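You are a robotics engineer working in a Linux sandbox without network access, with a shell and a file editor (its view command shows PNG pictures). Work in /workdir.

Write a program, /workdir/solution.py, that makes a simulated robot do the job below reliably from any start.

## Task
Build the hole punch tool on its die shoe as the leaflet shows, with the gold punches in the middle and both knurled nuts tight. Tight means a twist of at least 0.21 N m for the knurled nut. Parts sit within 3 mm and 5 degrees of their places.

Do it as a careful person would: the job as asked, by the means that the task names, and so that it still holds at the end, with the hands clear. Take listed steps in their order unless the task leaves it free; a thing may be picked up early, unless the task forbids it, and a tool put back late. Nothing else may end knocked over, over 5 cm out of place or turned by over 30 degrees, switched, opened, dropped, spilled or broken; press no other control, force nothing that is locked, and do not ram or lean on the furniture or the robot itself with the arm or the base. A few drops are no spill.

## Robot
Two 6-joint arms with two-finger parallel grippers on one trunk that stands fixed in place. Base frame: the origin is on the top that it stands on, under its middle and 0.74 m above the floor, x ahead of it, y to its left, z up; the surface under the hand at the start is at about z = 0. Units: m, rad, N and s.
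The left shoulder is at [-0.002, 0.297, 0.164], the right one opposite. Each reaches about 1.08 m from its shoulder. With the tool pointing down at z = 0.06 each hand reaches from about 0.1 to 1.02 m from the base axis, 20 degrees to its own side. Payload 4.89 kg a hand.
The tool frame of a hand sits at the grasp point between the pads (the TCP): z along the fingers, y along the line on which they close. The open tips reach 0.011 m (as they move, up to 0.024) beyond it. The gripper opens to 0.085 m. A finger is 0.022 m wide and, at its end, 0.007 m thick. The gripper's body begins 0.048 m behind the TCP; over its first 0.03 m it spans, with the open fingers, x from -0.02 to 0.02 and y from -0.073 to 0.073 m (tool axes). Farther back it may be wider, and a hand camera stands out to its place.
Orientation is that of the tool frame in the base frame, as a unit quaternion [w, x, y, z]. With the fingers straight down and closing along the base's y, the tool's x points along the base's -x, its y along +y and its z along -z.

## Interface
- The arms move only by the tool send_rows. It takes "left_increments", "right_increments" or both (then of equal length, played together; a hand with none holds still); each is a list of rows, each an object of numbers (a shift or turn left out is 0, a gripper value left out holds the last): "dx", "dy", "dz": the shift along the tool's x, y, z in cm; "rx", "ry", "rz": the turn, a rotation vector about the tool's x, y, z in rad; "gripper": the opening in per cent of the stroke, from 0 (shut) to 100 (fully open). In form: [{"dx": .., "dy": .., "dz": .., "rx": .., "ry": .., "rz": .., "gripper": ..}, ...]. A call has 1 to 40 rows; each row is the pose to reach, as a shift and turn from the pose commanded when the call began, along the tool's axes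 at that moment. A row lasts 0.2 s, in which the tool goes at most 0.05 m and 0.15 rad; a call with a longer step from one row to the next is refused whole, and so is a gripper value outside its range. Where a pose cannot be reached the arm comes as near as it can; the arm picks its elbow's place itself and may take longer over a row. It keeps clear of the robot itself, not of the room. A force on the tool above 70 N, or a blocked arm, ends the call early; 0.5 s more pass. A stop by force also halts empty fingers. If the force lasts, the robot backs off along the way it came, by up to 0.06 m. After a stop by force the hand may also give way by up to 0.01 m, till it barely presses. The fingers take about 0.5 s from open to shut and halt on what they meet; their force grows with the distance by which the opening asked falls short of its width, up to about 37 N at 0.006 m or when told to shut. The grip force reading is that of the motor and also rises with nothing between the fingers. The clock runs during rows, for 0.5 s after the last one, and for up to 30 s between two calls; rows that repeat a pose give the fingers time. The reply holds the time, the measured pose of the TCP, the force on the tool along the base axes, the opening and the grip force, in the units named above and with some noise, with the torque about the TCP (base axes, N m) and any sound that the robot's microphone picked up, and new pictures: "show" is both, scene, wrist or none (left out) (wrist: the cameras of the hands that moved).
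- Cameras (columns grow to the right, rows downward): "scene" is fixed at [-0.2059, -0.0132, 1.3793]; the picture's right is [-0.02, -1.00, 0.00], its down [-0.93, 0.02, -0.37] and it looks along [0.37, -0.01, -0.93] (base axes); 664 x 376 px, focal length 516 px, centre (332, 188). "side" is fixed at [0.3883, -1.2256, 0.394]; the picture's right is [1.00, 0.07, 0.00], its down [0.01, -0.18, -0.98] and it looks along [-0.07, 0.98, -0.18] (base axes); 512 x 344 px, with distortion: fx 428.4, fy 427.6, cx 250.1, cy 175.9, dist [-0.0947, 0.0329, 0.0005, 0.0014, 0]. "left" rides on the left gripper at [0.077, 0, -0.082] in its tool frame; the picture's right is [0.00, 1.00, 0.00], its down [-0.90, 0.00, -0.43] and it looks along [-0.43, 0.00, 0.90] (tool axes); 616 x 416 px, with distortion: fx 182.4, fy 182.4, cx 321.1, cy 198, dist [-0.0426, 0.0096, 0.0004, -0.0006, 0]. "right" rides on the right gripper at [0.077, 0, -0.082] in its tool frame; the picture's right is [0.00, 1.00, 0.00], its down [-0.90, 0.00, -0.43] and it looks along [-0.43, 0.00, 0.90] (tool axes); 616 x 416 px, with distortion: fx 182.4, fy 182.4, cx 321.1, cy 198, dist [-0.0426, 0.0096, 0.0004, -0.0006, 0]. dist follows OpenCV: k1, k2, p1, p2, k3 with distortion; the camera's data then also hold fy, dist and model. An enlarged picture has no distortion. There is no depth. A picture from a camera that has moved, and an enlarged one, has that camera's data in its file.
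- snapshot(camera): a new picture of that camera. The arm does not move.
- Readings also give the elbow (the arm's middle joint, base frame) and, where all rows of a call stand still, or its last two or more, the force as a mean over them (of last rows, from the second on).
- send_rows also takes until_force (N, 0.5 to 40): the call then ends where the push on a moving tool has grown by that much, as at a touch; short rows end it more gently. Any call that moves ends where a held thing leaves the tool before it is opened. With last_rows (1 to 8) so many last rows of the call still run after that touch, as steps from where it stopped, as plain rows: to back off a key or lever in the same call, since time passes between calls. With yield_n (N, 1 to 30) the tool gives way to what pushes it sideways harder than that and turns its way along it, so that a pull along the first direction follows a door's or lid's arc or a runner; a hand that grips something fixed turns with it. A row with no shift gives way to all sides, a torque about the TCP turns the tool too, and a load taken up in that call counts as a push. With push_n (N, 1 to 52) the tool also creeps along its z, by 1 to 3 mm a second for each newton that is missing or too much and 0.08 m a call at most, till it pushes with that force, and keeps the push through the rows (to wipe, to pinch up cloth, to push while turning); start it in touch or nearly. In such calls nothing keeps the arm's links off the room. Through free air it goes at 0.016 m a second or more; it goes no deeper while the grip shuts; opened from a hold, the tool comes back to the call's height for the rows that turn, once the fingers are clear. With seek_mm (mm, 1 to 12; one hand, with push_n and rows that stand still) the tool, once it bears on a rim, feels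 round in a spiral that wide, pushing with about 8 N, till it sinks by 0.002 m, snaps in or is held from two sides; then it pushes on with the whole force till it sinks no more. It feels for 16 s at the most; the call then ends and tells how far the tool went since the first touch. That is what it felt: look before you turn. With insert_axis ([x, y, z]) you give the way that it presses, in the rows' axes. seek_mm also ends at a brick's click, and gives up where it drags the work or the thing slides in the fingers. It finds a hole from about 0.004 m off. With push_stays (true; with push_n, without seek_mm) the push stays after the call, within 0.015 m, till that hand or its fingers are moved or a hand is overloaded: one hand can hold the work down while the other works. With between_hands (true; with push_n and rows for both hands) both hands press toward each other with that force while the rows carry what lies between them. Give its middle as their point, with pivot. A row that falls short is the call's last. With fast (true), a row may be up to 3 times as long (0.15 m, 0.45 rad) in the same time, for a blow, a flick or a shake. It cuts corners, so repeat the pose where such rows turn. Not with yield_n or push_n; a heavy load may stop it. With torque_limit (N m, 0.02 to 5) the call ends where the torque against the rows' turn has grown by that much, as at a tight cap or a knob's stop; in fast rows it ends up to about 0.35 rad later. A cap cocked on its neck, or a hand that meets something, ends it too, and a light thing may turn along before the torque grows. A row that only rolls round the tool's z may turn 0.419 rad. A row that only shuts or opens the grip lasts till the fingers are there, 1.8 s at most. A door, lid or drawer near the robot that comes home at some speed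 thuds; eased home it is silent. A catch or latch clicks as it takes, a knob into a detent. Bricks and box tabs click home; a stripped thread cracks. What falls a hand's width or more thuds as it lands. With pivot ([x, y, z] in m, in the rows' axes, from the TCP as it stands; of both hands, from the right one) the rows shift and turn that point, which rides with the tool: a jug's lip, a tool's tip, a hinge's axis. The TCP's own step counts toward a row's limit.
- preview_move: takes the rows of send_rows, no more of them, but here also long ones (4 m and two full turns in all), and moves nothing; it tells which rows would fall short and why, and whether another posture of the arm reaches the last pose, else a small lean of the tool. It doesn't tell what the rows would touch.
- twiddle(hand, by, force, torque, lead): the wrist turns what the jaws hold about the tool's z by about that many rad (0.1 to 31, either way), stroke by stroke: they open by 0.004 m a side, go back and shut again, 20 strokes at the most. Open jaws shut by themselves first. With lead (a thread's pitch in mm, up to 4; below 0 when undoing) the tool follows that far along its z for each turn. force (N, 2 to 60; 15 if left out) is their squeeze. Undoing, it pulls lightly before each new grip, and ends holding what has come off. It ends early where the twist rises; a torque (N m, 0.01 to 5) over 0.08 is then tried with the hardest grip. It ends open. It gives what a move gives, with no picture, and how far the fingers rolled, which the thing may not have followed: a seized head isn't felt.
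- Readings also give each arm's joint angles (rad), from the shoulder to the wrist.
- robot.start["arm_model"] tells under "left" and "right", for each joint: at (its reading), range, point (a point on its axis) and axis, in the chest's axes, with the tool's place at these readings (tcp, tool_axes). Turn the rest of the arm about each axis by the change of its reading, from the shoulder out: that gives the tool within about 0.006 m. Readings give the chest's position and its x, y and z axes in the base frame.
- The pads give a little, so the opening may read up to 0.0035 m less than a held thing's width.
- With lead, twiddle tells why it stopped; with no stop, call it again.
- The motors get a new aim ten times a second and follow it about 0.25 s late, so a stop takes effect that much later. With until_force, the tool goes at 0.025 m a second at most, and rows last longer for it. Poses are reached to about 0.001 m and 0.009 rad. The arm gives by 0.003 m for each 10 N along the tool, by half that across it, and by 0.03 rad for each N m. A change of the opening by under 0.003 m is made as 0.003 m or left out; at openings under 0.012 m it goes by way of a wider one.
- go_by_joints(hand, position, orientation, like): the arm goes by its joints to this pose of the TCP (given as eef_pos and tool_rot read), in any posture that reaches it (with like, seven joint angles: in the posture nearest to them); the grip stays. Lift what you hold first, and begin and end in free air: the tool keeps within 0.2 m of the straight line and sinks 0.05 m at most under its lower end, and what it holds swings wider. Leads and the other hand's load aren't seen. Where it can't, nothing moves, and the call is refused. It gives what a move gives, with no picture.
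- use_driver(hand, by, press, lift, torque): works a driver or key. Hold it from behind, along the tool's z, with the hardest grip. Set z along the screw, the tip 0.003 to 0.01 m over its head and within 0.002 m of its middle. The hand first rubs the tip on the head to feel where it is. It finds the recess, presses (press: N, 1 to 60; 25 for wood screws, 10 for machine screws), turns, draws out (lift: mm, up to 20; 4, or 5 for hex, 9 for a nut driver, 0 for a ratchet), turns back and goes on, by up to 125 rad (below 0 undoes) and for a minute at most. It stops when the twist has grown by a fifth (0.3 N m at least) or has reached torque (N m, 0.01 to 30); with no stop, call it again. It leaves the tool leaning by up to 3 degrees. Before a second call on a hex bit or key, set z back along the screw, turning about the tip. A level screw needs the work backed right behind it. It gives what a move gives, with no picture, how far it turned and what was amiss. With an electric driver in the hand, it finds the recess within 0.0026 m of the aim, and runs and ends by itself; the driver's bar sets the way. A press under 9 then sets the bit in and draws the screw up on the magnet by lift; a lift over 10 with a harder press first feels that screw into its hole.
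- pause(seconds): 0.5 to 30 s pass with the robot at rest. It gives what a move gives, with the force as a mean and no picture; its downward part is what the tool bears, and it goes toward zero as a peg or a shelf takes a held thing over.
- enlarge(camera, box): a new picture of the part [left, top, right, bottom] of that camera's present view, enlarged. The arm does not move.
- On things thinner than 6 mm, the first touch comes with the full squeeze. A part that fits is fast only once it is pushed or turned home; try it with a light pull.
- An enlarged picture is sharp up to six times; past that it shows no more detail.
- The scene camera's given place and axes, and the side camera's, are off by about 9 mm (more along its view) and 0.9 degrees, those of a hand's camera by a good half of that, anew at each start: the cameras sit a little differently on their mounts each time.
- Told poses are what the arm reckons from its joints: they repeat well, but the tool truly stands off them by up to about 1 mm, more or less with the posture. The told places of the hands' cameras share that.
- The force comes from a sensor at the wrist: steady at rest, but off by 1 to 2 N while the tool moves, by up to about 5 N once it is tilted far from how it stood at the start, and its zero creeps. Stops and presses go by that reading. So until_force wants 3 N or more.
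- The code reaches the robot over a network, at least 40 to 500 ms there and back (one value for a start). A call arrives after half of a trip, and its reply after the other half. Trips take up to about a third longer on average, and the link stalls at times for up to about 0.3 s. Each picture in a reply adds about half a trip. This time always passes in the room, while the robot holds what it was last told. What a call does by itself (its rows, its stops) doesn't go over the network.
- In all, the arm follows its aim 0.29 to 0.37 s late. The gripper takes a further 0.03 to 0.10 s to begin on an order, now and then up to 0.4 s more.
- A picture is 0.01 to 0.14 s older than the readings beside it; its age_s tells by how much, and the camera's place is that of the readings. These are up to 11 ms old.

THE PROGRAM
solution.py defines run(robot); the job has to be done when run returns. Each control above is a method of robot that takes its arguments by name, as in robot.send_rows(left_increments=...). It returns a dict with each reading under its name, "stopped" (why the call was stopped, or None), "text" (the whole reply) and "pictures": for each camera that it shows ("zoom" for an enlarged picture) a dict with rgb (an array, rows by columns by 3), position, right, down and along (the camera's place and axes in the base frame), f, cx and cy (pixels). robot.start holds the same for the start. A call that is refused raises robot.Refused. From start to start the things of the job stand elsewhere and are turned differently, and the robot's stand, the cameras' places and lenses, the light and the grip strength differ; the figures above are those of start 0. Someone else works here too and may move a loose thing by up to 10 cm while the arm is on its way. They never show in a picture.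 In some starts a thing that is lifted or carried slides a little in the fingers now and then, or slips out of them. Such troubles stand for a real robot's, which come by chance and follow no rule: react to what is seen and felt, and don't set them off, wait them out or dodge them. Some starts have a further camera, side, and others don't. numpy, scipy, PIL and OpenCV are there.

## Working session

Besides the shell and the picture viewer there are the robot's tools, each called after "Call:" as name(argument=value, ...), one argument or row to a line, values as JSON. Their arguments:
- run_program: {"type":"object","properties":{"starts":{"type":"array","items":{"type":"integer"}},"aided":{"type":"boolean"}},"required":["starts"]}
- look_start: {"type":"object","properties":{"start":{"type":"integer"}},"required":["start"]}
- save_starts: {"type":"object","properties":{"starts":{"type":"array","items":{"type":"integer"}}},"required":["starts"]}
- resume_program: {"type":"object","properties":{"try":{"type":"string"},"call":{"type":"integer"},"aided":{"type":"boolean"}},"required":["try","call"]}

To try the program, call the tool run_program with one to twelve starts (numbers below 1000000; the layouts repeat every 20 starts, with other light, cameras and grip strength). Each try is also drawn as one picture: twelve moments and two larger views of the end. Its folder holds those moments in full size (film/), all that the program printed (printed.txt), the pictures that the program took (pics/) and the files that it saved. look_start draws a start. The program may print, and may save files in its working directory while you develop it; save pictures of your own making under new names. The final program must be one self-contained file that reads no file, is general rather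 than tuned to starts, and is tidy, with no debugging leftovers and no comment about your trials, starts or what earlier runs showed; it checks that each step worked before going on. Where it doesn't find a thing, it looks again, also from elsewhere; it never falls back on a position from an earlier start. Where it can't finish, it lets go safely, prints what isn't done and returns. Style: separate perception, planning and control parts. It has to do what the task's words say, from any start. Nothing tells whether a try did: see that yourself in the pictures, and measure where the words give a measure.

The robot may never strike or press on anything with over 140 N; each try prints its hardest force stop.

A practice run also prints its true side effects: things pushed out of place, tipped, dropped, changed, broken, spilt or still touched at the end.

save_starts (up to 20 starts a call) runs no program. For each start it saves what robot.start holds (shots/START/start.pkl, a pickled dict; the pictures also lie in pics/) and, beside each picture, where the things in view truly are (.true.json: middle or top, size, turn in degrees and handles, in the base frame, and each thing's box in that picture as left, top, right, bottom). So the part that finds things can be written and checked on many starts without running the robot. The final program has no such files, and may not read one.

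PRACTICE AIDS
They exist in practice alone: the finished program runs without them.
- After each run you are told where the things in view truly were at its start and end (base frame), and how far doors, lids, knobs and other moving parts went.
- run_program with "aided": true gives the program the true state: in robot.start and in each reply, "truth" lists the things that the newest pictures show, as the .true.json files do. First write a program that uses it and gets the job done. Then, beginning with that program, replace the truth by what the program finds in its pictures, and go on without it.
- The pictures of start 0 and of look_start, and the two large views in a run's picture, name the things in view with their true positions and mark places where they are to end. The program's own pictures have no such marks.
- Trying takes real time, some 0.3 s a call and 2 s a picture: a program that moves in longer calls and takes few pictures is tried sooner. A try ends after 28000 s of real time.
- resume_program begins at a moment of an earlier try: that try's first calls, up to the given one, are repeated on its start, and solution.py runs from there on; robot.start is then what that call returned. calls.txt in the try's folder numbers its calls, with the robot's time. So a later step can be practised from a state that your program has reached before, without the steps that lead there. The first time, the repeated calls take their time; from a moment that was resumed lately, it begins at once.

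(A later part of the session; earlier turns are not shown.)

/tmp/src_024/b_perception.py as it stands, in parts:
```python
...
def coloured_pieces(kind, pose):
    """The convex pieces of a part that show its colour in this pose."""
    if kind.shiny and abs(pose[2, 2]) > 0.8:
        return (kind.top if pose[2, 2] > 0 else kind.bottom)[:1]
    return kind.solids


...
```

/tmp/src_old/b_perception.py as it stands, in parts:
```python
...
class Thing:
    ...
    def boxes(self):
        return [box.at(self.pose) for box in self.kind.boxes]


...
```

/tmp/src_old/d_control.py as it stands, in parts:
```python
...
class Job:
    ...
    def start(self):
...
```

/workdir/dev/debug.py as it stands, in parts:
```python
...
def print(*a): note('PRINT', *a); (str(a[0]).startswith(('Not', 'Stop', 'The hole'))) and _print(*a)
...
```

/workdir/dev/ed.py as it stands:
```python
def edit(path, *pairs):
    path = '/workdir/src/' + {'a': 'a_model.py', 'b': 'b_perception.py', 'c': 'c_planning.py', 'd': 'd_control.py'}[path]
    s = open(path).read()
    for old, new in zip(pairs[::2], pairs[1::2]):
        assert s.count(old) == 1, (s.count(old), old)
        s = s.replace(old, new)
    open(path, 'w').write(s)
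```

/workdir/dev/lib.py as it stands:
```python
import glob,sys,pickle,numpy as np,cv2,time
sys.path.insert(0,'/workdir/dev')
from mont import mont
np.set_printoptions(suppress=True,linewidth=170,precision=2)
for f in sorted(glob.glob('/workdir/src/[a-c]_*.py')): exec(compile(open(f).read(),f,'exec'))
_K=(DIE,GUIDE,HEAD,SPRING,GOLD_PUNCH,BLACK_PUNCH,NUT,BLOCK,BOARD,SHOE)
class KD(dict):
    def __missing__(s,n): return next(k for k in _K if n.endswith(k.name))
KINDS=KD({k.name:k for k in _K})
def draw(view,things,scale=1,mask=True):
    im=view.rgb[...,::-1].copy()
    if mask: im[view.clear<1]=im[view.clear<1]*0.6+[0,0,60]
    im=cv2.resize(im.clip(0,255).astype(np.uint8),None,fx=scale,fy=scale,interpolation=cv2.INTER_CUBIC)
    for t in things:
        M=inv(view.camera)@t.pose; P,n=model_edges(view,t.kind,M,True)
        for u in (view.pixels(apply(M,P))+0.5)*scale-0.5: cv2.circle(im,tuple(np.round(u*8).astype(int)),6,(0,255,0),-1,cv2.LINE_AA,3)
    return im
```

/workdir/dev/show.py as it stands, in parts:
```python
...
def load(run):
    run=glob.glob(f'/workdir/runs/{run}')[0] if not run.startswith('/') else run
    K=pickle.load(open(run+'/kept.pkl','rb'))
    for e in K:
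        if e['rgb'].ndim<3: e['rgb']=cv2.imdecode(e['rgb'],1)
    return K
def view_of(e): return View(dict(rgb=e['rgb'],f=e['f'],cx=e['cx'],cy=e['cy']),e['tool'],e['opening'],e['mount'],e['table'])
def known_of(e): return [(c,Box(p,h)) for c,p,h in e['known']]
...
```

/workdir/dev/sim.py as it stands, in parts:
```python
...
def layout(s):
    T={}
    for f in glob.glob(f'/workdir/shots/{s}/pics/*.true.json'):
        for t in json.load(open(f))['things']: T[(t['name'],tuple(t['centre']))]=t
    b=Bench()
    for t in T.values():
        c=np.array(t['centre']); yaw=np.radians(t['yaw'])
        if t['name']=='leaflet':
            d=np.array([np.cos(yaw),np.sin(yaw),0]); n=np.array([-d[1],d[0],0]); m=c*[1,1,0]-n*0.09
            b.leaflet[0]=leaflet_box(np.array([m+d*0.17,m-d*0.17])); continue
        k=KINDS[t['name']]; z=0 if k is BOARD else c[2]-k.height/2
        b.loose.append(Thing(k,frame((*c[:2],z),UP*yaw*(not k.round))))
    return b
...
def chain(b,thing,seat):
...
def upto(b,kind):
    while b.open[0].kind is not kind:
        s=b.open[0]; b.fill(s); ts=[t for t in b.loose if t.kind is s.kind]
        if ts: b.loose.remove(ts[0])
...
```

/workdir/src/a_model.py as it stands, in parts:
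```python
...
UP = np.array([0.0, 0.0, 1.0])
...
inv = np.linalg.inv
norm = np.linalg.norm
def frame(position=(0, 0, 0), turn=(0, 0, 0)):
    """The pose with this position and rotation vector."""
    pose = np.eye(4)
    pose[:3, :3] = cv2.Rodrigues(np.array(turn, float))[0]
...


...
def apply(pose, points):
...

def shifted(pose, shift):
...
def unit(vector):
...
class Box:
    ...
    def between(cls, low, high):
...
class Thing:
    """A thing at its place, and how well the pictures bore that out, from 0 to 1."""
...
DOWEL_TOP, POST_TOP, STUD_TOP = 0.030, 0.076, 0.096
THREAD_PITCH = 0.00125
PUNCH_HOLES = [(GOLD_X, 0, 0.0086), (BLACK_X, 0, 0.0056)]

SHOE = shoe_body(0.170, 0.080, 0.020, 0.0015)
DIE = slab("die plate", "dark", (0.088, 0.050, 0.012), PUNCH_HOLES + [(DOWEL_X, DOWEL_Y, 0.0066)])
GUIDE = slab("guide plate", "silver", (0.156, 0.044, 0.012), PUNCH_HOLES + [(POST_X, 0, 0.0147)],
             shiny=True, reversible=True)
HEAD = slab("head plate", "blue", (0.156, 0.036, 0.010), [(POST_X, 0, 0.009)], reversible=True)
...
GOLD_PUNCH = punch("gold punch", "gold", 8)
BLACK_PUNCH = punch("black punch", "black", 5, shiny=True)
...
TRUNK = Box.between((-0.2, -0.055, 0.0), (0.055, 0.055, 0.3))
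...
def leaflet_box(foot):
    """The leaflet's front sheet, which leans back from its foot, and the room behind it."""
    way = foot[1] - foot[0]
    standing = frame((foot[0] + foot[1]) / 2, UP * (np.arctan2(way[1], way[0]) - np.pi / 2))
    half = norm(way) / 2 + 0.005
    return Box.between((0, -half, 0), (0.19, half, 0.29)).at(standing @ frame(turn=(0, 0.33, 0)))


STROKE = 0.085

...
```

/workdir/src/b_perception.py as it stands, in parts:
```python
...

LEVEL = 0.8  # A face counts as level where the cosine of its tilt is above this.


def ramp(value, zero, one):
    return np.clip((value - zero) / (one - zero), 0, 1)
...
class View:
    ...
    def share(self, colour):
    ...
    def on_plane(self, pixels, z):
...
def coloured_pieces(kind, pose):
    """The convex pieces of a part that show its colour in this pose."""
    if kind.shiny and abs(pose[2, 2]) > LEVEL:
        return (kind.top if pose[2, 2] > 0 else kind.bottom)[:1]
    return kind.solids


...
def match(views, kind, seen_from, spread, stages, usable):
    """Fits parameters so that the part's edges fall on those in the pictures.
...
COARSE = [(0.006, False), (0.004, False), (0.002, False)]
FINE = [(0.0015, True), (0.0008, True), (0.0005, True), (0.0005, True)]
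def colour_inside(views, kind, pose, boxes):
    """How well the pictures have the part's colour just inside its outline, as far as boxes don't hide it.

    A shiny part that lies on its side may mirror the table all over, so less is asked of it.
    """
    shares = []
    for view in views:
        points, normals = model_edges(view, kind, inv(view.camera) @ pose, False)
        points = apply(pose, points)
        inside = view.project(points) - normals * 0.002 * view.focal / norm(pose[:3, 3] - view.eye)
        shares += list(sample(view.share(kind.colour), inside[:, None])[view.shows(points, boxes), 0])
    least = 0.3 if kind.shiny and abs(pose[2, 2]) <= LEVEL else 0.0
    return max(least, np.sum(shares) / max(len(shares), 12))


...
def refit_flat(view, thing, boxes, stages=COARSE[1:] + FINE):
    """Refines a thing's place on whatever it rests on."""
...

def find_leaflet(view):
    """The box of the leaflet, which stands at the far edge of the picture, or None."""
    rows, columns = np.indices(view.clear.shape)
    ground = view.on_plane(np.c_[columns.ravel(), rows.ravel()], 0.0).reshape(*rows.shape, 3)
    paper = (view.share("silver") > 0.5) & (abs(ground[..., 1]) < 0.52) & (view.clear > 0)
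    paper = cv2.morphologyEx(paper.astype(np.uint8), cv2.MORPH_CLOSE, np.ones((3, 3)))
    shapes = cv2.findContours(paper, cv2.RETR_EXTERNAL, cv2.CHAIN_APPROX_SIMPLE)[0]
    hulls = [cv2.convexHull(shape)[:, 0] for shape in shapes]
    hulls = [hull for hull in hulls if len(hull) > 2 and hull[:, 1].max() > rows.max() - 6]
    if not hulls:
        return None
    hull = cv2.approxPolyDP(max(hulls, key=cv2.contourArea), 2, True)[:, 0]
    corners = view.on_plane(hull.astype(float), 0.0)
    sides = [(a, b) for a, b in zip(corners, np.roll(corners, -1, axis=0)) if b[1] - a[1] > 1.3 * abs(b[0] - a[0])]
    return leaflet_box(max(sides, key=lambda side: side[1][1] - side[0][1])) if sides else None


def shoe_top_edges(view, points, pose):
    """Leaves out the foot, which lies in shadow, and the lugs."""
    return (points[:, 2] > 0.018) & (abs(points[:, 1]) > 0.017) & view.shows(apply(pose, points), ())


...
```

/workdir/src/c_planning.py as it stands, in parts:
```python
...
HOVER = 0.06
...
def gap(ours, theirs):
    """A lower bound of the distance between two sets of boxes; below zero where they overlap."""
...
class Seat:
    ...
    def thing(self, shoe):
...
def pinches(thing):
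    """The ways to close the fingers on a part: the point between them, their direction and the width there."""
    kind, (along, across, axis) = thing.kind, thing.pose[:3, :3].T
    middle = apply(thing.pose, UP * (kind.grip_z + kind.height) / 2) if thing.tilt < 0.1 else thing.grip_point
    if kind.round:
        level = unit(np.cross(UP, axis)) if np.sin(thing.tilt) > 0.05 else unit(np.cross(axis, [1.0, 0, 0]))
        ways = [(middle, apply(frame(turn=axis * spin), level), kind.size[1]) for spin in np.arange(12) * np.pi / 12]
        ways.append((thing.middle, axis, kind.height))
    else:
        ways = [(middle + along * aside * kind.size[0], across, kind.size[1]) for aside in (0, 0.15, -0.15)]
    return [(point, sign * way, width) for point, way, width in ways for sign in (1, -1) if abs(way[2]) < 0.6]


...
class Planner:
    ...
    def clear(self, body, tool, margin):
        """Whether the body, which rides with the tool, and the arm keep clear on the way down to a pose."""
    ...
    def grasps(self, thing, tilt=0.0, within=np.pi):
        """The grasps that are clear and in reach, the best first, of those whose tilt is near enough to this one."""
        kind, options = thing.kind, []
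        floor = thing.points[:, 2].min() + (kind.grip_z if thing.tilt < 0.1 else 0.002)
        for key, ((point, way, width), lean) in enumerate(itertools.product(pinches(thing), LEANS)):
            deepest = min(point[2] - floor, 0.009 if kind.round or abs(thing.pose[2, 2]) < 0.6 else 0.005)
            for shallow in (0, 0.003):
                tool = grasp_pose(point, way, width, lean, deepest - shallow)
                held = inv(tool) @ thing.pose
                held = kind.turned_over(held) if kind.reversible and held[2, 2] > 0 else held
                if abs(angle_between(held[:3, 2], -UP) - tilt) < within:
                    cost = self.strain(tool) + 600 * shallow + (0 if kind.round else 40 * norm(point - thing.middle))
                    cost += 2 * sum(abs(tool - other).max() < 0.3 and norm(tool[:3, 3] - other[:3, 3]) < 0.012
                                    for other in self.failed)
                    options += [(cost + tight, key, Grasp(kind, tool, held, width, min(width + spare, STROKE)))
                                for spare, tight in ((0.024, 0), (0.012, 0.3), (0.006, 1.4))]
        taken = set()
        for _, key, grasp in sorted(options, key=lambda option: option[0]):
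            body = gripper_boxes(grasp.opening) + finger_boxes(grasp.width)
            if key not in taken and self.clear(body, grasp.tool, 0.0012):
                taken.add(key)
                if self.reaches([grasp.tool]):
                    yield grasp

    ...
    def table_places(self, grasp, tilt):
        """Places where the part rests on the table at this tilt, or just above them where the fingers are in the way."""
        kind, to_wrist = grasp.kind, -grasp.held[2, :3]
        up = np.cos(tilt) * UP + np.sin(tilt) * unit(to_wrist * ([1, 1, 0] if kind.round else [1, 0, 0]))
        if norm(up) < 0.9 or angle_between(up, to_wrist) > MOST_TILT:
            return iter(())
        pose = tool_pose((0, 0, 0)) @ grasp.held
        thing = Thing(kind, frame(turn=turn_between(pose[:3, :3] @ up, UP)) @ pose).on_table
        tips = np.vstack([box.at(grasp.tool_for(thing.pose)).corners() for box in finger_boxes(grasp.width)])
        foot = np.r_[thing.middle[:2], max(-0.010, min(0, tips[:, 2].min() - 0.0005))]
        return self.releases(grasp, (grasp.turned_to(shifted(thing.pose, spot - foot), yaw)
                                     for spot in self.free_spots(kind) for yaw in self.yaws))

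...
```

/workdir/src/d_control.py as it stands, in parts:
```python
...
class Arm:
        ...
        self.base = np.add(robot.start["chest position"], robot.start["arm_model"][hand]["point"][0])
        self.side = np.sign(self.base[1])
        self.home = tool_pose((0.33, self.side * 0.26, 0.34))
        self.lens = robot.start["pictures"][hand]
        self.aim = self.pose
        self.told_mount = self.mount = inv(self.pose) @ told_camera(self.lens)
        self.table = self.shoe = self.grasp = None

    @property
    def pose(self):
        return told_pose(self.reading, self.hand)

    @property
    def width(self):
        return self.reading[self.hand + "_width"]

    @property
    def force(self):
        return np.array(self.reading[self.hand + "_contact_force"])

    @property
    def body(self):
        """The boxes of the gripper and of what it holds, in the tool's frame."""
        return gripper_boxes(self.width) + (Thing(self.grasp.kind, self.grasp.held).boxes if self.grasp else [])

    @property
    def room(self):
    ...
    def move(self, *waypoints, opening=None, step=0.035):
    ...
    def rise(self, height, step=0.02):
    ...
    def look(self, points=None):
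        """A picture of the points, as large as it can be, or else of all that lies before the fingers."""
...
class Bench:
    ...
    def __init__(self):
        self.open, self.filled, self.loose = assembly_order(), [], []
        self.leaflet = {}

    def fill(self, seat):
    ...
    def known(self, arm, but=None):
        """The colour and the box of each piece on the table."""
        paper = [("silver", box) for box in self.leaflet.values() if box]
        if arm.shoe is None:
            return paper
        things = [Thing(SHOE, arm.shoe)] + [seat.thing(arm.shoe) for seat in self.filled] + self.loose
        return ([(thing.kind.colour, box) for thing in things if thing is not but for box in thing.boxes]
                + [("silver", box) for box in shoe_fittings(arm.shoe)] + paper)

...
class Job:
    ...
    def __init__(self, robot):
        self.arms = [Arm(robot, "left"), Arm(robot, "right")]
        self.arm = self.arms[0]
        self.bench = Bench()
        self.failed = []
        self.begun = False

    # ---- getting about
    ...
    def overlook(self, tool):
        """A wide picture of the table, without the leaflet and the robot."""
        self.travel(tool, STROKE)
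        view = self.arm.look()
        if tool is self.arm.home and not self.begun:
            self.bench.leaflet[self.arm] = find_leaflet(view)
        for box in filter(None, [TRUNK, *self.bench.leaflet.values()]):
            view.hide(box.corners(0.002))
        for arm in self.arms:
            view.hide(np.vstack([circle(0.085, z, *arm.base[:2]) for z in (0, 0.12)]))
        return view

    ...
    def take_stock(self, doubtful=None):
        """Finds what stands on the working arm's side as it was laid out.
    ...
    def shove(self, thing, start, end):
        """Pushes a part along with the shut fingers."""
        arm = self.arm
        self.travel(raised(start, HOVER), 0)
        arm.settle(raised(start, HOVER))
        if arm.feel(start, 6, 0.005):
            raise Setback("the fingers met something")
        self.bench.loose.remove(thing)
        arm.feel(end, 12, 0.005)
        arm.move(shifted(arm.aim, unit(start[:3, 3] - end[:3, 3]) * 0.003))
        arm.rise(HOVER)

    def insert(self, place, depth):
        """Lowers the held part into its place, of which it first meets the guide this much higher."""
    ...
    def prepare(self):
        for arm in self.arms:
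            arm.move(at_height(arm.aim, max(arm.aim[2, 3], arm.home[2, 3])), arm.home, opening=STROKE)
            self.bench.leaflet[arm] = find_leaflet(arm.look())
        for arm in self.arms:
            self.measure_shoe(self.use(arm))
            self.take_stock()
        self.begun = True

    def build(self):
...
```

```bash
cd /workdir/dev; python3 - <<'E'
from ed import edit
edit('a', '''    @property
    def rests(self):
        """The tilts at which it can rest on the table."""
        return (0, np.pi / 2, np.pi) if self.height < 2 * self.size[1] else (np.pi / 2,)
''', '''    @property
    def slender(self):
        return self.height > 2 * self.size[1]

    @property
    def rests(self):
        """The tilts at which it can be set down on the table; a plate on its edge is set down so that it tips over."""
        if self.slender:
            return np.pi / 2, np.pi
        return (0, np.pi / 2, np.pi) if self.round else (0, np.pi / 3, np.pi / 2, np.pi)
''',
'''    """The leaflet's front sheet, which leans back from its foot, and the room behind it."""
    way = foot[1] - foot[0]
    standing = frame((foot[0] + foot[1]) / 2, UP * (np.arctan2(way[1], way[0]) - np.pi / 2))
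    half = norm(way) / 2 + 0.005
''', '''    """The leaflet's front sheet, which leans back from its foot, and the room behind it.

    foot holds the ends of as much of the foot as was seen; the rest may lie on either side.
    """
    way = foot[1] - foot[0]
    standing = frame((foot[0] + foot[1]) / 2, UP * (np.arctan2(way[1], way[0]) - np.pi / 2))
    half = norm(way) / 2 + max(0.0, LEAFLET_WIDTH - norm(way)) + 0.005
''',
'''THREAD_PITCH = 0.00125
''', '''THREAD_PITCH = 0.00125
LEAFLET_WIDTH = 0.42
''')
s=open('/workdir/src/b_perception.py').read()
a=s.index('def find_leaflet(view):'); b=s.index('def shoe_top_edges')
s=s[:a]+'''def far_paper(view):
    """Where the rays to the outlines of the white patches at the far edge of a picture meet the table."""
    rows, columns = np.indices(view.clear.shape)
    ground = view.on_plane(np.c_[columns.ravel(), rows.ravel()], 0.0).reshape(*rows.shape, 3)
    paper = (view.share("silver") > 0.5) & (abs(ground[..., 1]) < 0.52) & (view.clear > 0)
    paper = cv2.morphologyEx(paper.astype(np.uint8), cv2.MORPH_CLOSE, np.ones((3, 3)))
    shapes = [shape[:, 0] for shape in cv2.findContours(paper, cv2.RETR_EXTERNAL, cv2.CHAIN_APPROX_SIMPLE)[0]]
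    return [ground[shape[:, 1], shape[:, 0], :2] for shape in shapes
            if shape[:, 1].max() > rows.max() - 6 and cv2.contourArea(shape) > 40]


def find_leaflet(views):
    """The box of the leaflet in a list, or an empty list."""
    outlines = [outline for view in views for outline in far_paper(view)]
    if not outlines:
        return []
    hull = cv2.approxPolyDP(cv2.convexHull(np.vstack(outlines).astype(np.float32), clockwise=True), 0.008, True)[:, 0]
    corners = np.c_[hull, np.zeros(len(hull))]
    near = [(a, b) for a, b in zip(corners, np.roll(corners, -1, axis=0)) if b[1] - a[1] > 1.3 * abs(b[0] - a[0])]
    return [leaflet_box(max(near, key=lambda side: side[1][1] - side[0][1]))] if near else []


'''+s[b:]
open('/workdir/src/b_perception.py','w').write(s)
edit('c', '''        ways.append((thing.middle, axis, kind.height))
    else:
        ways = [(middle + along * aside * kind.size[0], across, kind.size[1]) for aside in (0, 0.15, -0.15)]
''', '''        if not kind.slender:
            ways.append((thing.middle, axis, kind.height))
        elif thing.tilt > 1:
            shank = thing.pose[:3, 3] + axis * 0.007
            ways += [(shank, way, 2 * kind.boxes[1].half[0]) for _, way, _ in ways[::3]]
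    else:
        ways = [(middle + along * aside * kind.size[0], across, kind.size[1]) for aside in (0, 0.15, -0.15)]
        if abs(across[2]) >= 0.6:
            ways.append((middle + np.sign(across[2]) * across * (kind.size[1] / 2 - 0.004), axis, kind.height))
''',
'''    return [(point, sign * way, width) for point, way, width in ways for sign in (1, -1) if abs(way[2]) < 0.6]
''', '''    steepest = 0.6 if kind.round else 0.8
    return [(point, sign * way, width) for point, way, width in ways for sign in (1, -1) if abs(way[2]) < steepest]
''',
'''(0 if kind.round else 40 * norm(point - thing.middle))''', '''40 * norm(point - thing.grip_point)''',
'''        up = np.cos(tilt) * UP + np.sin(tilt) * unit(to_wrist * ([1, 1, 0] if kind.round else [1, 0, 0]))
''', '''        sides = [1, 1, 0] if kind.round else [0, 1, 0] if grasp.width == kind.height else [1, 0, 0]
        up = np.cos(tilt) * UP + np.sin(tilt) * unit(to_wrist * sides)
''')
edit('d', '''        self.leaflet = {}
''', '''        self.leaflet = []
''',
'''        paper = [("silver", box) for box in self.leaflet.values() if box]
''', '''        paper = [("silver", box) for box in self.leaflet]
''',
'''        self.begun = False
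''', '',
'''        if tool is self.arm.home and not self.begun:
            self.bench.leaflet[self.arm] = find_leaflet(view)
        for box in filter(None, [TRUNK, *self.bench.leaflet.values()]):
''', '''        for box in [TRUNK, *self.bench.leaflet]:
''',
'''            self.bench.leaflet[arm] = find_leaflet(arm.look())
''', '''        self.bench.leaflet = find_leaflet([arm.look() for arm in self.arms])
''',
'''        self.begun = True
''', '',
'''        arm.move(shifted(arm.aim, unit(start[:3, 3] - end[:3, 3]) * 0.003))
        arm.rise(HOVER)
''', '''        arm.move(shifted(arm.aim, unit(start[:3, 3] - end[:3, 3]) * 0.003))
        arm.rise(HOVER)
        self.take_stock(thing.kind)
''')
E
sed -i 's/b.leaflet\[0\]=leaflet_box(np.array(\[m+d\*0.17,m-d\*0.17\]))/b.leaflet=[leaflet_box(np.array([m+d*0.21,m-d*0.21]))]/; s/m=c\*\[1,1,0\]-n\*0.09/m=c*[1,1,0]-n*0.0965/' sim.py
cat > leaf.py <<'E'
from show import *
import json
for d in sorted(sum((glob.glob(f'/workdir/runs/{p}_*') for p in sys.argv[1:]),[]),key=lambda d:int(d.split('start')[1])%20):
    s=int(d.split('start')[1])%20; K=load(d)[:2]
    t=[t for f in glob.glob(f'/workdir/shots/{s}/pics/*scene.true.json') for t in json.load(open(f))['things'] if t['name']=='leaflet'][0]
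    true=frame((*t['centre'][:2],0),UP*(np.radians(t['yaw'])+np.pi/2))@frame((-0.0965,0,0))
    b=find_leaflet([view_of(e) for e in K])
    if not b: print(d[-12:],'NONE'); continue
    c=apply(inv(true),b[0].corners())[[0,2]]*1000
    print(d[-7:],c[:,0].round(),(abs(c[:,1])-210).round(),end=' |')
E
python3 leaf.py 024 027 028 032 | sed 's/  */ /g; s/\.//g'
```

```text
start40 [-6 -9] [72 6] |tart100 [3 9] [9 2] |start21 [15 7] [15 12] |tart101 [ 4 -2] [11 2] |tart102 [-3 2] [7 3] |start23 [-5 -8] [13 15] |tart103 [3 1] [ 2 12] |start24 [4 5] [8 8] |_start4 [-2 0] [-5 24] |tart104 [-5 -5] [-1 55] |tart105 [-1 0] [9 6] |tart106 [-1 -0] [6 6] |start27 [ 0 -9] [19 0] |tart107 [5 1] [20 0] |tart108 [-4 -7] [10 6] |tart109 [ 9 10] [20 9] |tart129 [-0 -1] [62 7] |start30 [ -1 -12] [85 1] |tart110 [1 2] [20 -6] |tart111 [-2 3] [10 10] |start32 [-1 -3] [ 1 11] |tart112 [8 6] [13 1] |start33 [ 3 -2] [13 2] |tart113 [ 4 -0] [ 6 10] |tart114 [-6 -1] [5 9] |tart115 [-4 -8] [12 7] |start36 [-4 2] [ 2 11] |tart116 [-5 1] [ 8 43] |tart117 [-0 -1] [19 -4] |tart118 [-8 -3] [ 3 20] |tart119 [1 6] [10 3] |
```

```bash
cd /workdir/dev; python3 - <<'E'
from ed import edit
edit('d', '''    def prepare(self):
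        for arm in self.arms:
''', '''    def prepare(self):
        """Takes the arms home and surveys the table; the leaflet is measured again once the cameras are known."""
        for arm in self.arms:
''',
'''            self.take_stock()

''', '''            self.take_stock()
        self.bench.leaflet = find_leaflet([arm.look() for arm in self.arms])

''')
E
sed -i "s/K=load(d)\[:2\]/K=load(d); K=[next(e for e in K if e['tag']=='overlook' and e['hand']==h and e['shoe'] is not None) for h in ('left','right')]/" leaf.py; python3 leaf.py 024 032 | sed 's/  */ /g; s/\.//g'; echo
cat > case.py <<'E'
from sim import *
def case(s,kind,p,tilt,yaw,spin=0,n=0):
    b=layout(s); upto(b,kind)
    if n: b.fill(b.open[0]); b.loose.remove([t for t in b.loose if t.kind is kind][0])
    b.loose.remove([t for t in b.loose if t.kind is kind][0])
    t=Thing(kind,frame(turn=UP*np.radians(yaw))@frame(turn=(0,np.radians(tilt),0))@frame(turn=UP*np.radians(spin)))
    t=Thing(kind,shifted(t.pose,np.r_[p,0]-t.middle)).on_table; b.loose.append(t); t0=time.time()
    print(s,kind.name,p,tilt,'gap %.0f'%(1000*gap(t.boxes,b.boxes(A,t))),*chain(b,t,b.open[0]),'t %.0f'%(time.time()-t0),flush=True)
case(14,BLACK_PUNCH,(0.3585,-0.0785),180,0,n=1)
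case(17,BLACK_PUNCH,(0.480,-0.0226),90,8,n=1)
case(2,BLACK_PUNCH,(0.478,-0.0705),90,7,n=1)
case(19,HEAD,(0.3944,0.0786),90,13,90)
case(19,HEAD,(0.43,0.25),90,13,90)
case(3,DIE,(0.2,0.2),90,13,90)
case(3,DIE,(0.2,0.2),180,13,90)
case(3,GUIDE,(0.26,0.2),65,0,90)
case(11,GOLD_PUNCH,(0.3277,-0.1046),83,173,n=1)
case(11,GOLD_PUNCH,(0.344,-0.1055),83,174,n=1)
E
python3 case.py
```

```text
start40 [6 7] [9 7] |start21 [2 6] [ 6 10] |start23 [ 4 -1] [24 6] |start24 [1 1] [11 8] |tart104 [2 1] [5 8] |start27 [ 2 -1] [5 9] |tart129 [2 6] [4 7] |start30 [5 8] [10 7] |tart111 [4 2] [8 4] |start32 [2 6] [ 3 11] |start33 [1 4] [12 7] |tart114 [2 3] [12 10] |tart115 [3 3] [8 6] |start36 [3 3] [10 3] |tart117 [3 3] [15 -4] |tart118 [-1 3] [14 2] |tart119 [-1 5] [8 3] |
14 black punch (0.3585, -0.0785) 180 gap 6 ['R-46>44(t90)', 'R0>0(t90)', 'R37>-53'] 0.4939410810824939 t 3
17 black punch (0.48, -0.0226) 90 gap -2 ['R0>0(t90)', 'R-37>53'] 0.4561743560641052 t 2
2 black punch (0.478, -0.0705) 90 gap -9 ['R-11>-11(t90)', 'R37>-53'] 0.45893994578900105 t 1
19 head plate (0.3944, 0.0786) 90 gap 13 ['L11>10(t60)', 'L0>0(t90)', 'L0>0(t60)', 'L0>0(t90)', 'L0>0(t60)', 'L0>0(t90)', 'L0>0(t60)', 'LOOP'] 0.5207494871937131 t 2
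19 head plate (0.43, 0.25) 90 gap 75 ['L0>0(t60)', 'L0>0(t90)', 'L0>0(t60)', 'L0>0(t90)', 'L0>0(t60)', 'L0>0(t90)', 'L0>0(t60)', 'LOOP'] 0.520749487193713 t 2
3 die plate (0.2, 0.2) 90 gap 74 ['L11>10(t60)', 'L0>0(t90)', 'L0>0(t60)', 'L0>0(t90)', 'L0>0(t60)', 'L0>0(t90)', 'L0>0(t60)', 'LOOP'] 0.5594867233577274 t 2
3 die plate (0.2, 0.2) 180 gap 69 ['L37>-53(t90)', 'L0>-30(t60)', 'L11>-49(t0)', 'L0>0'] 0.5628964372435666 t 2
3 guide plate (0.26, 0.2) 65 gap 17 ['L10>11(t90)', 'L0>0(t60)', 'L0>0(t90)', 'L0>0(t60)', 'L0>0(t90)', 'L0>-0(t60)', 'L0>0(t90)', 'LOOP'] 0.556566419059025 t 2
11 gold punch (0.3277, -0.1046) 83 gap 7 ['STUCK'] 0 t 9
11 gold punch (0.344, -0.1055) 83 gap 2 ['shove35', 'R-29>54'] 0.5393475385053073 t 4
```

```bash
cd /workdir/dev; python3 - <<'E'
from show import *
for run,idx in (('032_start118',[166,167,176,185,193,202,211,214]),('028_start105',[142,152,168]),('032_start111',[87]),('027_start4',[65]),('024_start33',[21])):
    K=load(run)
    for i in idx:
        e=K[i]; v=view_of(e); t=Thing(KINDS[e['kind']],e['poses'][0]); boxes=[b for _,b in known_of(e) if all(norm(b.pose-o.pose)>1e-6 for o in t.boxes)]
        out=[]
        for st in (COARSE[1:]+FINE,FINE[:1]+FINE):
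            s=refit_flat(v,t,boxes,st); c=colour_inside([v],t.kind,s.pose,boxes); out+=[(s.middle-t.middle)[:2]*1000,'sup %.2f col %.2f'%(s.quality/max(c,1e-6)**.5,c)]
        print(run[-3:],i,e['kind'],'cos %.2f'%(unit(v.eye-t.middle)@t.pose[:3,2]),*out)
E
```

```text
118 166 nut cos 0.85 [0.57 0.3 ] sup 0.97 col 0.47 [0.57 0.31] sup 0.97 col 0.47
118 167 nut cos 0.68 [0.53 0.37] sup 0.94 col 0.07 [0.53 0.37] sup 0.94 col 0.07
118 176 nut cos 0.32 [1.07 1.09] sup 0.80 col 0.14 [0.91 1.26] sup 0.83 col 0.15
118 185 nut cos 0.67 [0.54 0.26] sup 0.96 col 0.06 [0.54 0.26] sup 0.96 col 0.06
118 193 nut cos 0.68 [0.74 0.43] sup 0.98 col 0.12 [0.74 0.42] sup 0.99 col 0.12
118 202 nut cos 0.68 [0.33 0.51] sup 0.96 col 0.00 [0.31 0.53] sup 0.95 col 0.00
118 211 nut cos 0.32 [0.92 0.82] sup 0.84 col 0.18 [0.86 0.83] sup 0.82 col 0.18
118 214 nut cos 0.91 [-1.83 -2.97] sup 0.09 col 0.32 [ 0.15 -2.05] sup 0.10 col 0.30
105 142 nut cos 0.95 [1.54 0.4 ] sup 0.89 col 0.30 [1.48 0.34] sup 0.88 col 0.30
105 152 nut cos 0.94 [1.03 0.22] sup 0.81 col 0.30 [1.05 0.24] sup 0.82 col 0.30
105 168 nut cos 0.93 [1.12 0.2 ] sup 0.84 col 0.30 [1.12 0.2 ] sup 0.84 col 0.30
111 87 gold punch cos 0.06 [-0.58  0.17] sup 0.64 col 0.24 [-0.59  0.19] sup 0.62 col 0.23
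rt4 65 head plate cos 0.78 [-2.37  0.71] sup 0.42 col 0.61 [-1.91 -0.64] sup 0.42 col 0.61
t33 21 die plate cos 0.95 [ 0.6  -0.27] sup 0.00 col 0.00 [ 0.35 -0.27] sup 0.00 col 0.00
```

```bash
cd /workdir/dev; python3 - <<'E'
from ed import edit
edit('b', '''    A shiny part that lies on its side may mirror the table all over, so less is asked of it.
''', '''    A shiny part may mirror its surroundings all over, so less is asked of it.
''',
'''    least = 0.3 if kind.shiny and abs(pose[2, 2]) <= LEVEL else 0.0
    return max(least, np.sum(shares) / max(len(shares), 12))
''', '''    return max(np.sum(shares) / max(len(shares), 12), 0.3 if kind.shiny else 0.0)
''',
'''abs(pose[2, 2]) > LEVEL:''', '''abs(pose[2, 2]) > 0.8:''',
'''LEVEL = 0.8  # A face counts as level where the cosine of its tilt is above this.


''', '')
edit('a','Box.between((0, -half, 0), (0.19, half, 0.29))','Box.between((-0.003, -half, 0), (0.19, half, 0.29))')
E
cd ..; cat runs/02[2-8]_*/notes.txt runs/032_*/notes.txt | python3 -c "
import sys,re,collections,numpy as np
Q=collections.defaultdict(list)
for l in sys.stdin:
    if ' cpu ' in l: lab=l.split(' cpu')[0].rsplit(' ',1)[0].replace('right ','').replace('left ','')
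    m=re.match(r'\s+#(\d+) (confirm|check_grasp) shift .* q (\S+)',l)
    if m: Q[m[2],lab].append(float(m[3]))
for k,v in sorted(Q.items()): print(k,np.histogram(v,[0,.1,.2,.3,.4,.5,.6,.7,.8,1.01])[0])
"
```

```text
('check_grasp', 'black punch') [  0   0   0   1   1   1   8  11 157]
('check_grasp', 'die plate') [ 0  0  0  0  0  0  1  5 86]
('check_grasp', 'gold punch') [ 0  0  0  1  1  9 61 22 95]
('check_grasp', 'guide plate') [ 0  0  0  0  0  0  0  2 83]
('check_grasp', 'head plate') [ 0  0  0  0  0  1  3  2 67]
('check_grasp', 'nut') [  0   1   0   2   8   8  10  22 145]
('check_grasp', 'spring') [ 0  0  0  0  2  5 32 65 90]
('confirm', 'black punch') [  1   0   1   0   0   4   4  29 172]
('confirm', 'die plate') [ 3  0  0  0  0  0  1  4 96]
('confirm', 'gold punch') [  0   0   0   1   0   1   7  12 196]
('confirm', 'guide plate') [ 1  0  0  0  0  1  4  2 85]
('confirm', 'head plate') [ 2  0  0  1  0  0  0  3 84]
('confirm', 'nut') [  3   0   3   7   1   9  16   6 190]
('confirm', 'spring') [  0   0   0   0   0   0   7  63 152]
```

```bash
cd /workdir; wc -l src/*.py; cat build.sh; cat src/a_model.py
```

```text
  316 src/a_model.py
  486 src/b_perception.py
  325 src/c_planning.py
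  585 src/d_control.py
 1712 total
#!/bin/bash
# ./build.sh final | ./build.sh [extra dev files]
cd /workdir
if [ "$1" = final ]; then cat src/*.py > solution.py; else cat src/*.py dev/debug.py "$@" > solution.py; fi
python3 -m py_compile solution.py && wc -l solution.py
"""Builds the hole punch tool on its die shoe.

The file has four parts: the shapes of the things, perception (finding them
with the hand cameras), planning (grasps and ways that keep clear) and control
(moving the arms and checking each step).  Units are m, rad and N; a pose is a
4 x 4 matrix in the base frame unless its name says otherwise.
"""
import itertools
from collections import Counter
from contextlib import suppress
from dataclasses import dataclass, field
from functools import cached_property

import cv2
import numpy as np
from scipy.spatial.transform import Rotation

# =============================================================================
# Geometry and the shapes of the things
# =============================================================================

UP = np.array([0.0, 0.0, 1.0])
FINGERS_DOWN = np.diag([-1.0, 1.0, -1.0])
CUBE = np.array(list(itertools.product((-1.0, 1.0), repeat=3)))
inv = np.linalg.inv
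norm = np.linalg.norm


def frame(position=(0, 0, 0), turn=(0, 0, 0)):
    """The pose with this position and rotation vector."""
    pose = np.eye(4)
    pose[:3, :3] = cv2.Rodrigues(np.array(turn, float))[0]
    pose[:3, 3] = position
    return pose


def turn_of(pose):
    return Rotation.from_matrix(pose[:3, :3]).as_rotvec()


def yaw_of(pose):
    return np.arctan2(pose[1, 0], pose[0, 0])


def apply(pose, points):
    return np.asarray(points) @ pose[:3, :3].T + pose[:3, 3]


def shifted(pose, shift):
    return frame(shift) @ pose


def raised(pose, height):
    return shifted(pose, UP * height)


def turned_about(pose, point, turn):
    return frame(point, turn) @ shifted(pose, -np.asarray(point))


def unit(vector):
    return vector / max(norm(vector), 1e-9)


def angle_between(a, b):
    return np.arctan2(norm(np.cross(a, b)), np.dot(a, b))


def turn_between(a, b):
    """The shortest turn that takes the direction a to b."""
    return unit(np.cross(a, b)) * angle_between(a, b)


def tool_pose(position, yaw=0.0, lean=0.0, roll=0.0):
    """Fingers down, turned by yaw; a positive lean takes the wrist away from the camera's side."""
    pose = frame(position, UP * yaw)
    pose[:3, :3] = pose[:3, :3] @ FINGERS_DOWN @ Rotation.from_euler("YX", [lean, roll]).as_matrix()
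    return pose


def tool_angles(pose):
    """The yaw, lean and roll of tool_pose."""
    return Rotation.from_matrix(pose[:3, :3] @ FINGERS_DOWN).as_euler("ZYX") * [1, 1, -1]


def circle(radius, z, x=0.0, y=0.0, count=40):
    angle = np.linspace(0, 2 * np.pi, count, endpoint=False)
    return np.c_[x + radius * np.cos(angle), y + radius * np.sin(angle), np.full(count, z)]


def rectangle(length, width, z):
    return np.c_[np.array([[1, 1], [-1, 1], [-1, -1], [1, -1]]) * [length / 2, width / 2], np.full(4, z)]


@dataclass
class Box:
    """A cuboid: the pose of its middle and half of its size."""
    pose: np.ndarray
    half: np.ndarray

    @classmethod
    def between(cls, low, high):
        low, high = np.array(low, float), np.array(high, float)
        return cls(frame((low + high) / 2), abs(high - low) / 2)

    def at(self, pose):
        return Box(pose @ self.pose, self.half)

    def corners(self, margin=0.0):
        return apply(self.pose, CUBE * (self.half + margin))


@dataclass(eq=False)
class Kind:
    """A shape, with its origin under its middle and its x along its length.

    solids are the corner points of convex pieces, the one to grip first; top and bottom are the closed lines
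    that show on these faces, the outermost first.  The sides of a shiny part mirror what is round it, so that
    only its upper face has its colour.  A reversible part works either way up.  On a part that stands, the
    finger tips may go down to the height grip_z.
    """
    name: str
    colour: str
    size: tuple
    solids: list
    top: list = field(default_factory=list)
    bottom: list = field(default_factory=list)
    round: bool = False
    shiny: bool = False
    reversible: bool = False
    grip_z: float = 0.002

    @property
    def height(self):
        return self.size[2]

    @cached_property
    def boxes(self):
        return [Box.between(solid.min(0), solid.max(0)) for solid in self.solids]

    @property
    def slender(self):
        return self.height > 2 * self.size[1]

    @property
    def rests(self):
        """The tilts at which it can be set down on the table; a plate on its edge is set down so that it tips over."""
        if self.slender:
            return np.pi / 2, np.pi
        return (0, np.pi / 2, np.pi) if self.round else (0, np.pi / 3, np.pi / 2, np.pi)

    def turned_over(self, pose):
        return pose @ frame(UP * self.height, (np.pi, 0, 0))


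@dataclass(eq=False)
class Thing:
    """A thing at its place, and how well the pictures bore that out, from 0 to 1."""
    kind: Kind
    pose: np.ndarray
    quality: float = 1.0

    @property
    def middle(self):
        return apply(self.pose, UP * self.kind.height / 2)

    @property
    def grip_point(self):
        """The middle of the piece to grip."""
        return apply(self.pose, self.kind.boxes[0].pose[:3, 3])

    @property
    def tilt(self):
        return angle_between(self.pose[:3, 2], UP)

    @property
    def points(self):
        return apply(self.pose, np.vstack(self.kind.solids))

    @property
    def boxes(self):
        return [box.at(self.pose) for box in self.kind.boxes]

    @property
    def on_table(self):
        return Thing(self.kind, raised(self.pose, -self.points[:, 2].min()))

    def surroundings(self, margin):
        return np.vstack([box.corners(margin) for box in self.boxes])


def slab(name, colour, size, holes=(), **traits):
    """A cuboid with pairs of holes (x, y, diameter) on opposite sides of its middle."""
    length, width, height = size
    top, bottom = ([rectangle(length, width, z)] + [circle(d / 2, z, side * x, side * y)
                                                    for x, y, d in holes for side in (1, -1)] for z in (height, 0))
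    return Kind(name, colour, size, [np.vstack([bottom[0], top[0]])], top, bottom, **traits)


def turned(name, colour, size, pieces, top=(), bottom=(), **traits):
    """A round part, from the outline of each piece and the rings on its faces, all as (radius, z) in mm."""
    def rings(outline):
        return [circle(radius / 1000, z / 1000) for radius, z in outline]

    return Kind(name, colour, size, [np.vstack(rings(piece)) for piece in pieces], rings(top), rings(bottom),
                round=True, **traits)


def punch(name, colour, shank_mm, **traits):
    pieces = [[(7, 26), (7, 39), (6, 40)], [(shank_mm / 2 - 1.2, 0), (shank_mm / 2, 1.6), (shank_mm / 2, 26)]]
    return turned(name, colour, (0.014, 0.014, 0.040), pieces, [(6, 40)], [(7, 26)], grip_z=0.028, **traits)


def shoe_body(length, width, height, radius):
    rings = [rectangle(length - 2 * radius * (1 - np.cos(a)), width - 2 * radius * (1 - np.cos(a)),
                       height - radius * (1 - np.sin(a))) for a in np.linspace(0, np.pi / 2, 5)]
    return Kind("die shoe", "green", (length, width, height), [np.vstack(rings + [rectangle(length, width, 0)])])


POST_X, GOLD_X, BLACK_X = 0.062, 0.0095, 0.0285
DOWEL_X, DOWEL_Y = 0.036, -0.016
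DOWEL_TOP, POST_TOP, STUD_TOP = 0.030, 0.076, 0.096
THREAD_PITCH = 0.00125
LEAFLET_WIDTH = 0.42
PUNCH_HOLES = [(GOLD_X, 0, 0.0086), (BLACK_X, 0, 0.0056)]

SHOE = shoe_body(0.170, 0.080, 0.020, 0.0015)
DIE = slab("die plate", "dark", (0.088, 0.050, 0.012), PUNCH_HOLES + [(DOWEL_X, DOWEL_Y, 0.0066)])
GUIDE = slab("guide plate", "silver", (0.156, 0.044, 0.012), PUNCH_HOLES + [(POST_X, 0, 0.0147)],
             shiny=True, reversible=True)
HEAD = slab("head plate", "blue", (0.156, 0.036, 0.010), [(POST_X, 0, 0.009)], reversible=True)
SPRING = turned("spring", "red", (0.024, 0.024, 0.030), [[(10, 0.8), (11.6, 3), (11.6, 27), (10, 29.2)]],
                reversible=True, grip_z=0.016)
GOLD_PUNCH = punch("gold punch", "gold", 8)
BLACK_PUNCH = punch("black punch", "black", 5, shiny=True)
NUT = turned("nut", "silver", (0.030, 0.030, 0.017),
             [[(14, 5), (14.8, 6), (14.8, 16), (14, 17)], [(10, 0), (10.7, 0.7), (10.7, 5)]],
             [(14, 17), (4, 17)], [(14, 5), (10, 0), (4, 0)], shiny=True, grip_z=0.005)
BLOCK = slab("punch block", "wood", (0.150, 0.040, 0.030))
BOARD = slab("parts board", "wood", (0.150, 0.110, 0.008))

# What each holder carries, with the height of those parts' feet.
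CONTENTS = {BLOCK: {GOLD_PUNCH: 0.004, BLACK_PUNCH: 0.004}, BOARD: {SPRING: 0.008, NUT: 0.008}}

TRUNK = Box.between((-0.2, -0.055, 0.0), (0.055, 0.055, 0.3))
WORK_AREA = np.array([[0.0, -0.56], [0.75, 0.56]])

# The robot's trunk, the table, and the walls behind its far edge and its left edge.
ROOM = [TRUNK, Box.between((-1, -1, -0.2), (1, 1, 0)),
        Box.between((0.79, -1, 0), (1, 1, 1.5)), Box.between((-1, 0.62, 0), (1, 1, 1.5))]


def shoe_fittings(shoe):
    """The bare metal on the shoe: its lugs, dowels, posts and studs."""
    boxes = []
    for side in (1, -1):
        boxes.append(Box.between((side * 0.085, -0.013, 0), (side * 0.106, 0.013, 0.010)))
        for x, y, radius, top in ((DOWEL_X, DOWEL_Y, 0.003, DOWEL_TOP), (POST_X, 0, 0.007, POST_TOP),
                                  (POST_X, 0, 0.004, STUD_TOP)):
            boxes.append(Box.between((-radius, -radius, SHOE.height), (radius, radius, top))
                         .at(frame((side * x, side * y, 0))))
    return [box.at(shoe) for box in boxes]


def leaflet_box(foot):
    """The leaflet's front sheet, which leans back from its foot, and the room behind it.

    foot holds the ends of as much of the foot as was seen; the rest may lie on either side.
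    """
    way = foot[1] - foot[0]
    standing = frame((foot[0] + foot[1]) / 2, UP * (np.arctan2(way[1], way[0]) - np.pi / 2))
    half = norm(way) / 2 + max(0.0, LEAFLET_WIDTH - norm(way)) + 0.005
    return Box.between((-0.003, -half, 0), (0.19, half, 0.29)).at(standing @ frame(turn=(0, 0.33, 0)))


STROKE = 0.085


def tip_reach(opening):
    """How far the finger tips reach beyond the TCP; they swing on an arc as the gripper shuts."""
    return np.sqrt(0.05715 ** 2 - (opening / 2 - 0.0053) ** 2) - 0.0329


def finger_boxes(opening):
    tip, inner = tip_reach(opening), opening / 2
    return [Box.between((-0.011, side * inner, tip - back), (0.011, side * (inner + thick), tip - front))
            for side in (1, -1) for thick, front, back in ((0.0075, 0.0, 0.04), (0.018, 0.02, 0.065))]


def gripper_boxes(opening):
    links = 0.064 + 0.009 * opening / STROKE
    return finger_boxes(opening) + [
        Box.between((-0.020, -links, -0.098), (0.020, links, -0.040)),
        Box.between((-0.055, -0.038, -0.125), (0.040, 0.038, -0.081)),
        Box.between((0.040, -0.045, -0.125), (0.098, 0.045, -0.080)),
        Box.between((-0.048, -0.048, -0.280), (0.048, 0.048, -0.125))]


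UPPER_ARM, FOREARM, WRIST_OFFSET = 0.425, 0.392, 0.134


def arm_boxes(base, tool):
    """Cubes round an arm's wrist joints, forearm and elbow; base is on its first axis, level with the shoulder."""
    side, wrist = np.sign(base[1]), apply(tool, (0, 0, -0.242))
    way = (wrist - base) * [1, 1, 0]
    ahead = apply(frame(turn=UP * side * np.arcsin(min(1, WRIST_OFFSET / norm(way)))), unit(way))
    outward = side * np.cross(UP, ahead)
    joint = wrist - 0.1 * side * unit(np.cross(tool[:3, 2], outward))
    span = joint + WRIST_OFFSET * outward - base
    bend = np.arccos(np.clip((UPPER_ARM ** 2 + span @ span - FOREARM ** 2) / (2 * UPPER_ARM * norm(span)), -1, 1))
    slope = np.arctan2(span[2], span @ ahead) + bend
    elbow = base + UPPER_ARM * (np.cos(slope) * ahead + np.sin(slope) * UP)
    middles = [joint, joint + 0.06 * outward, *np.linspace(base + span, elbow, 5)]
    return [Box(frame(middle), np.full(3, half)) for middle, half in zip(middles, [0.045] * 6 + [0.06])]
```

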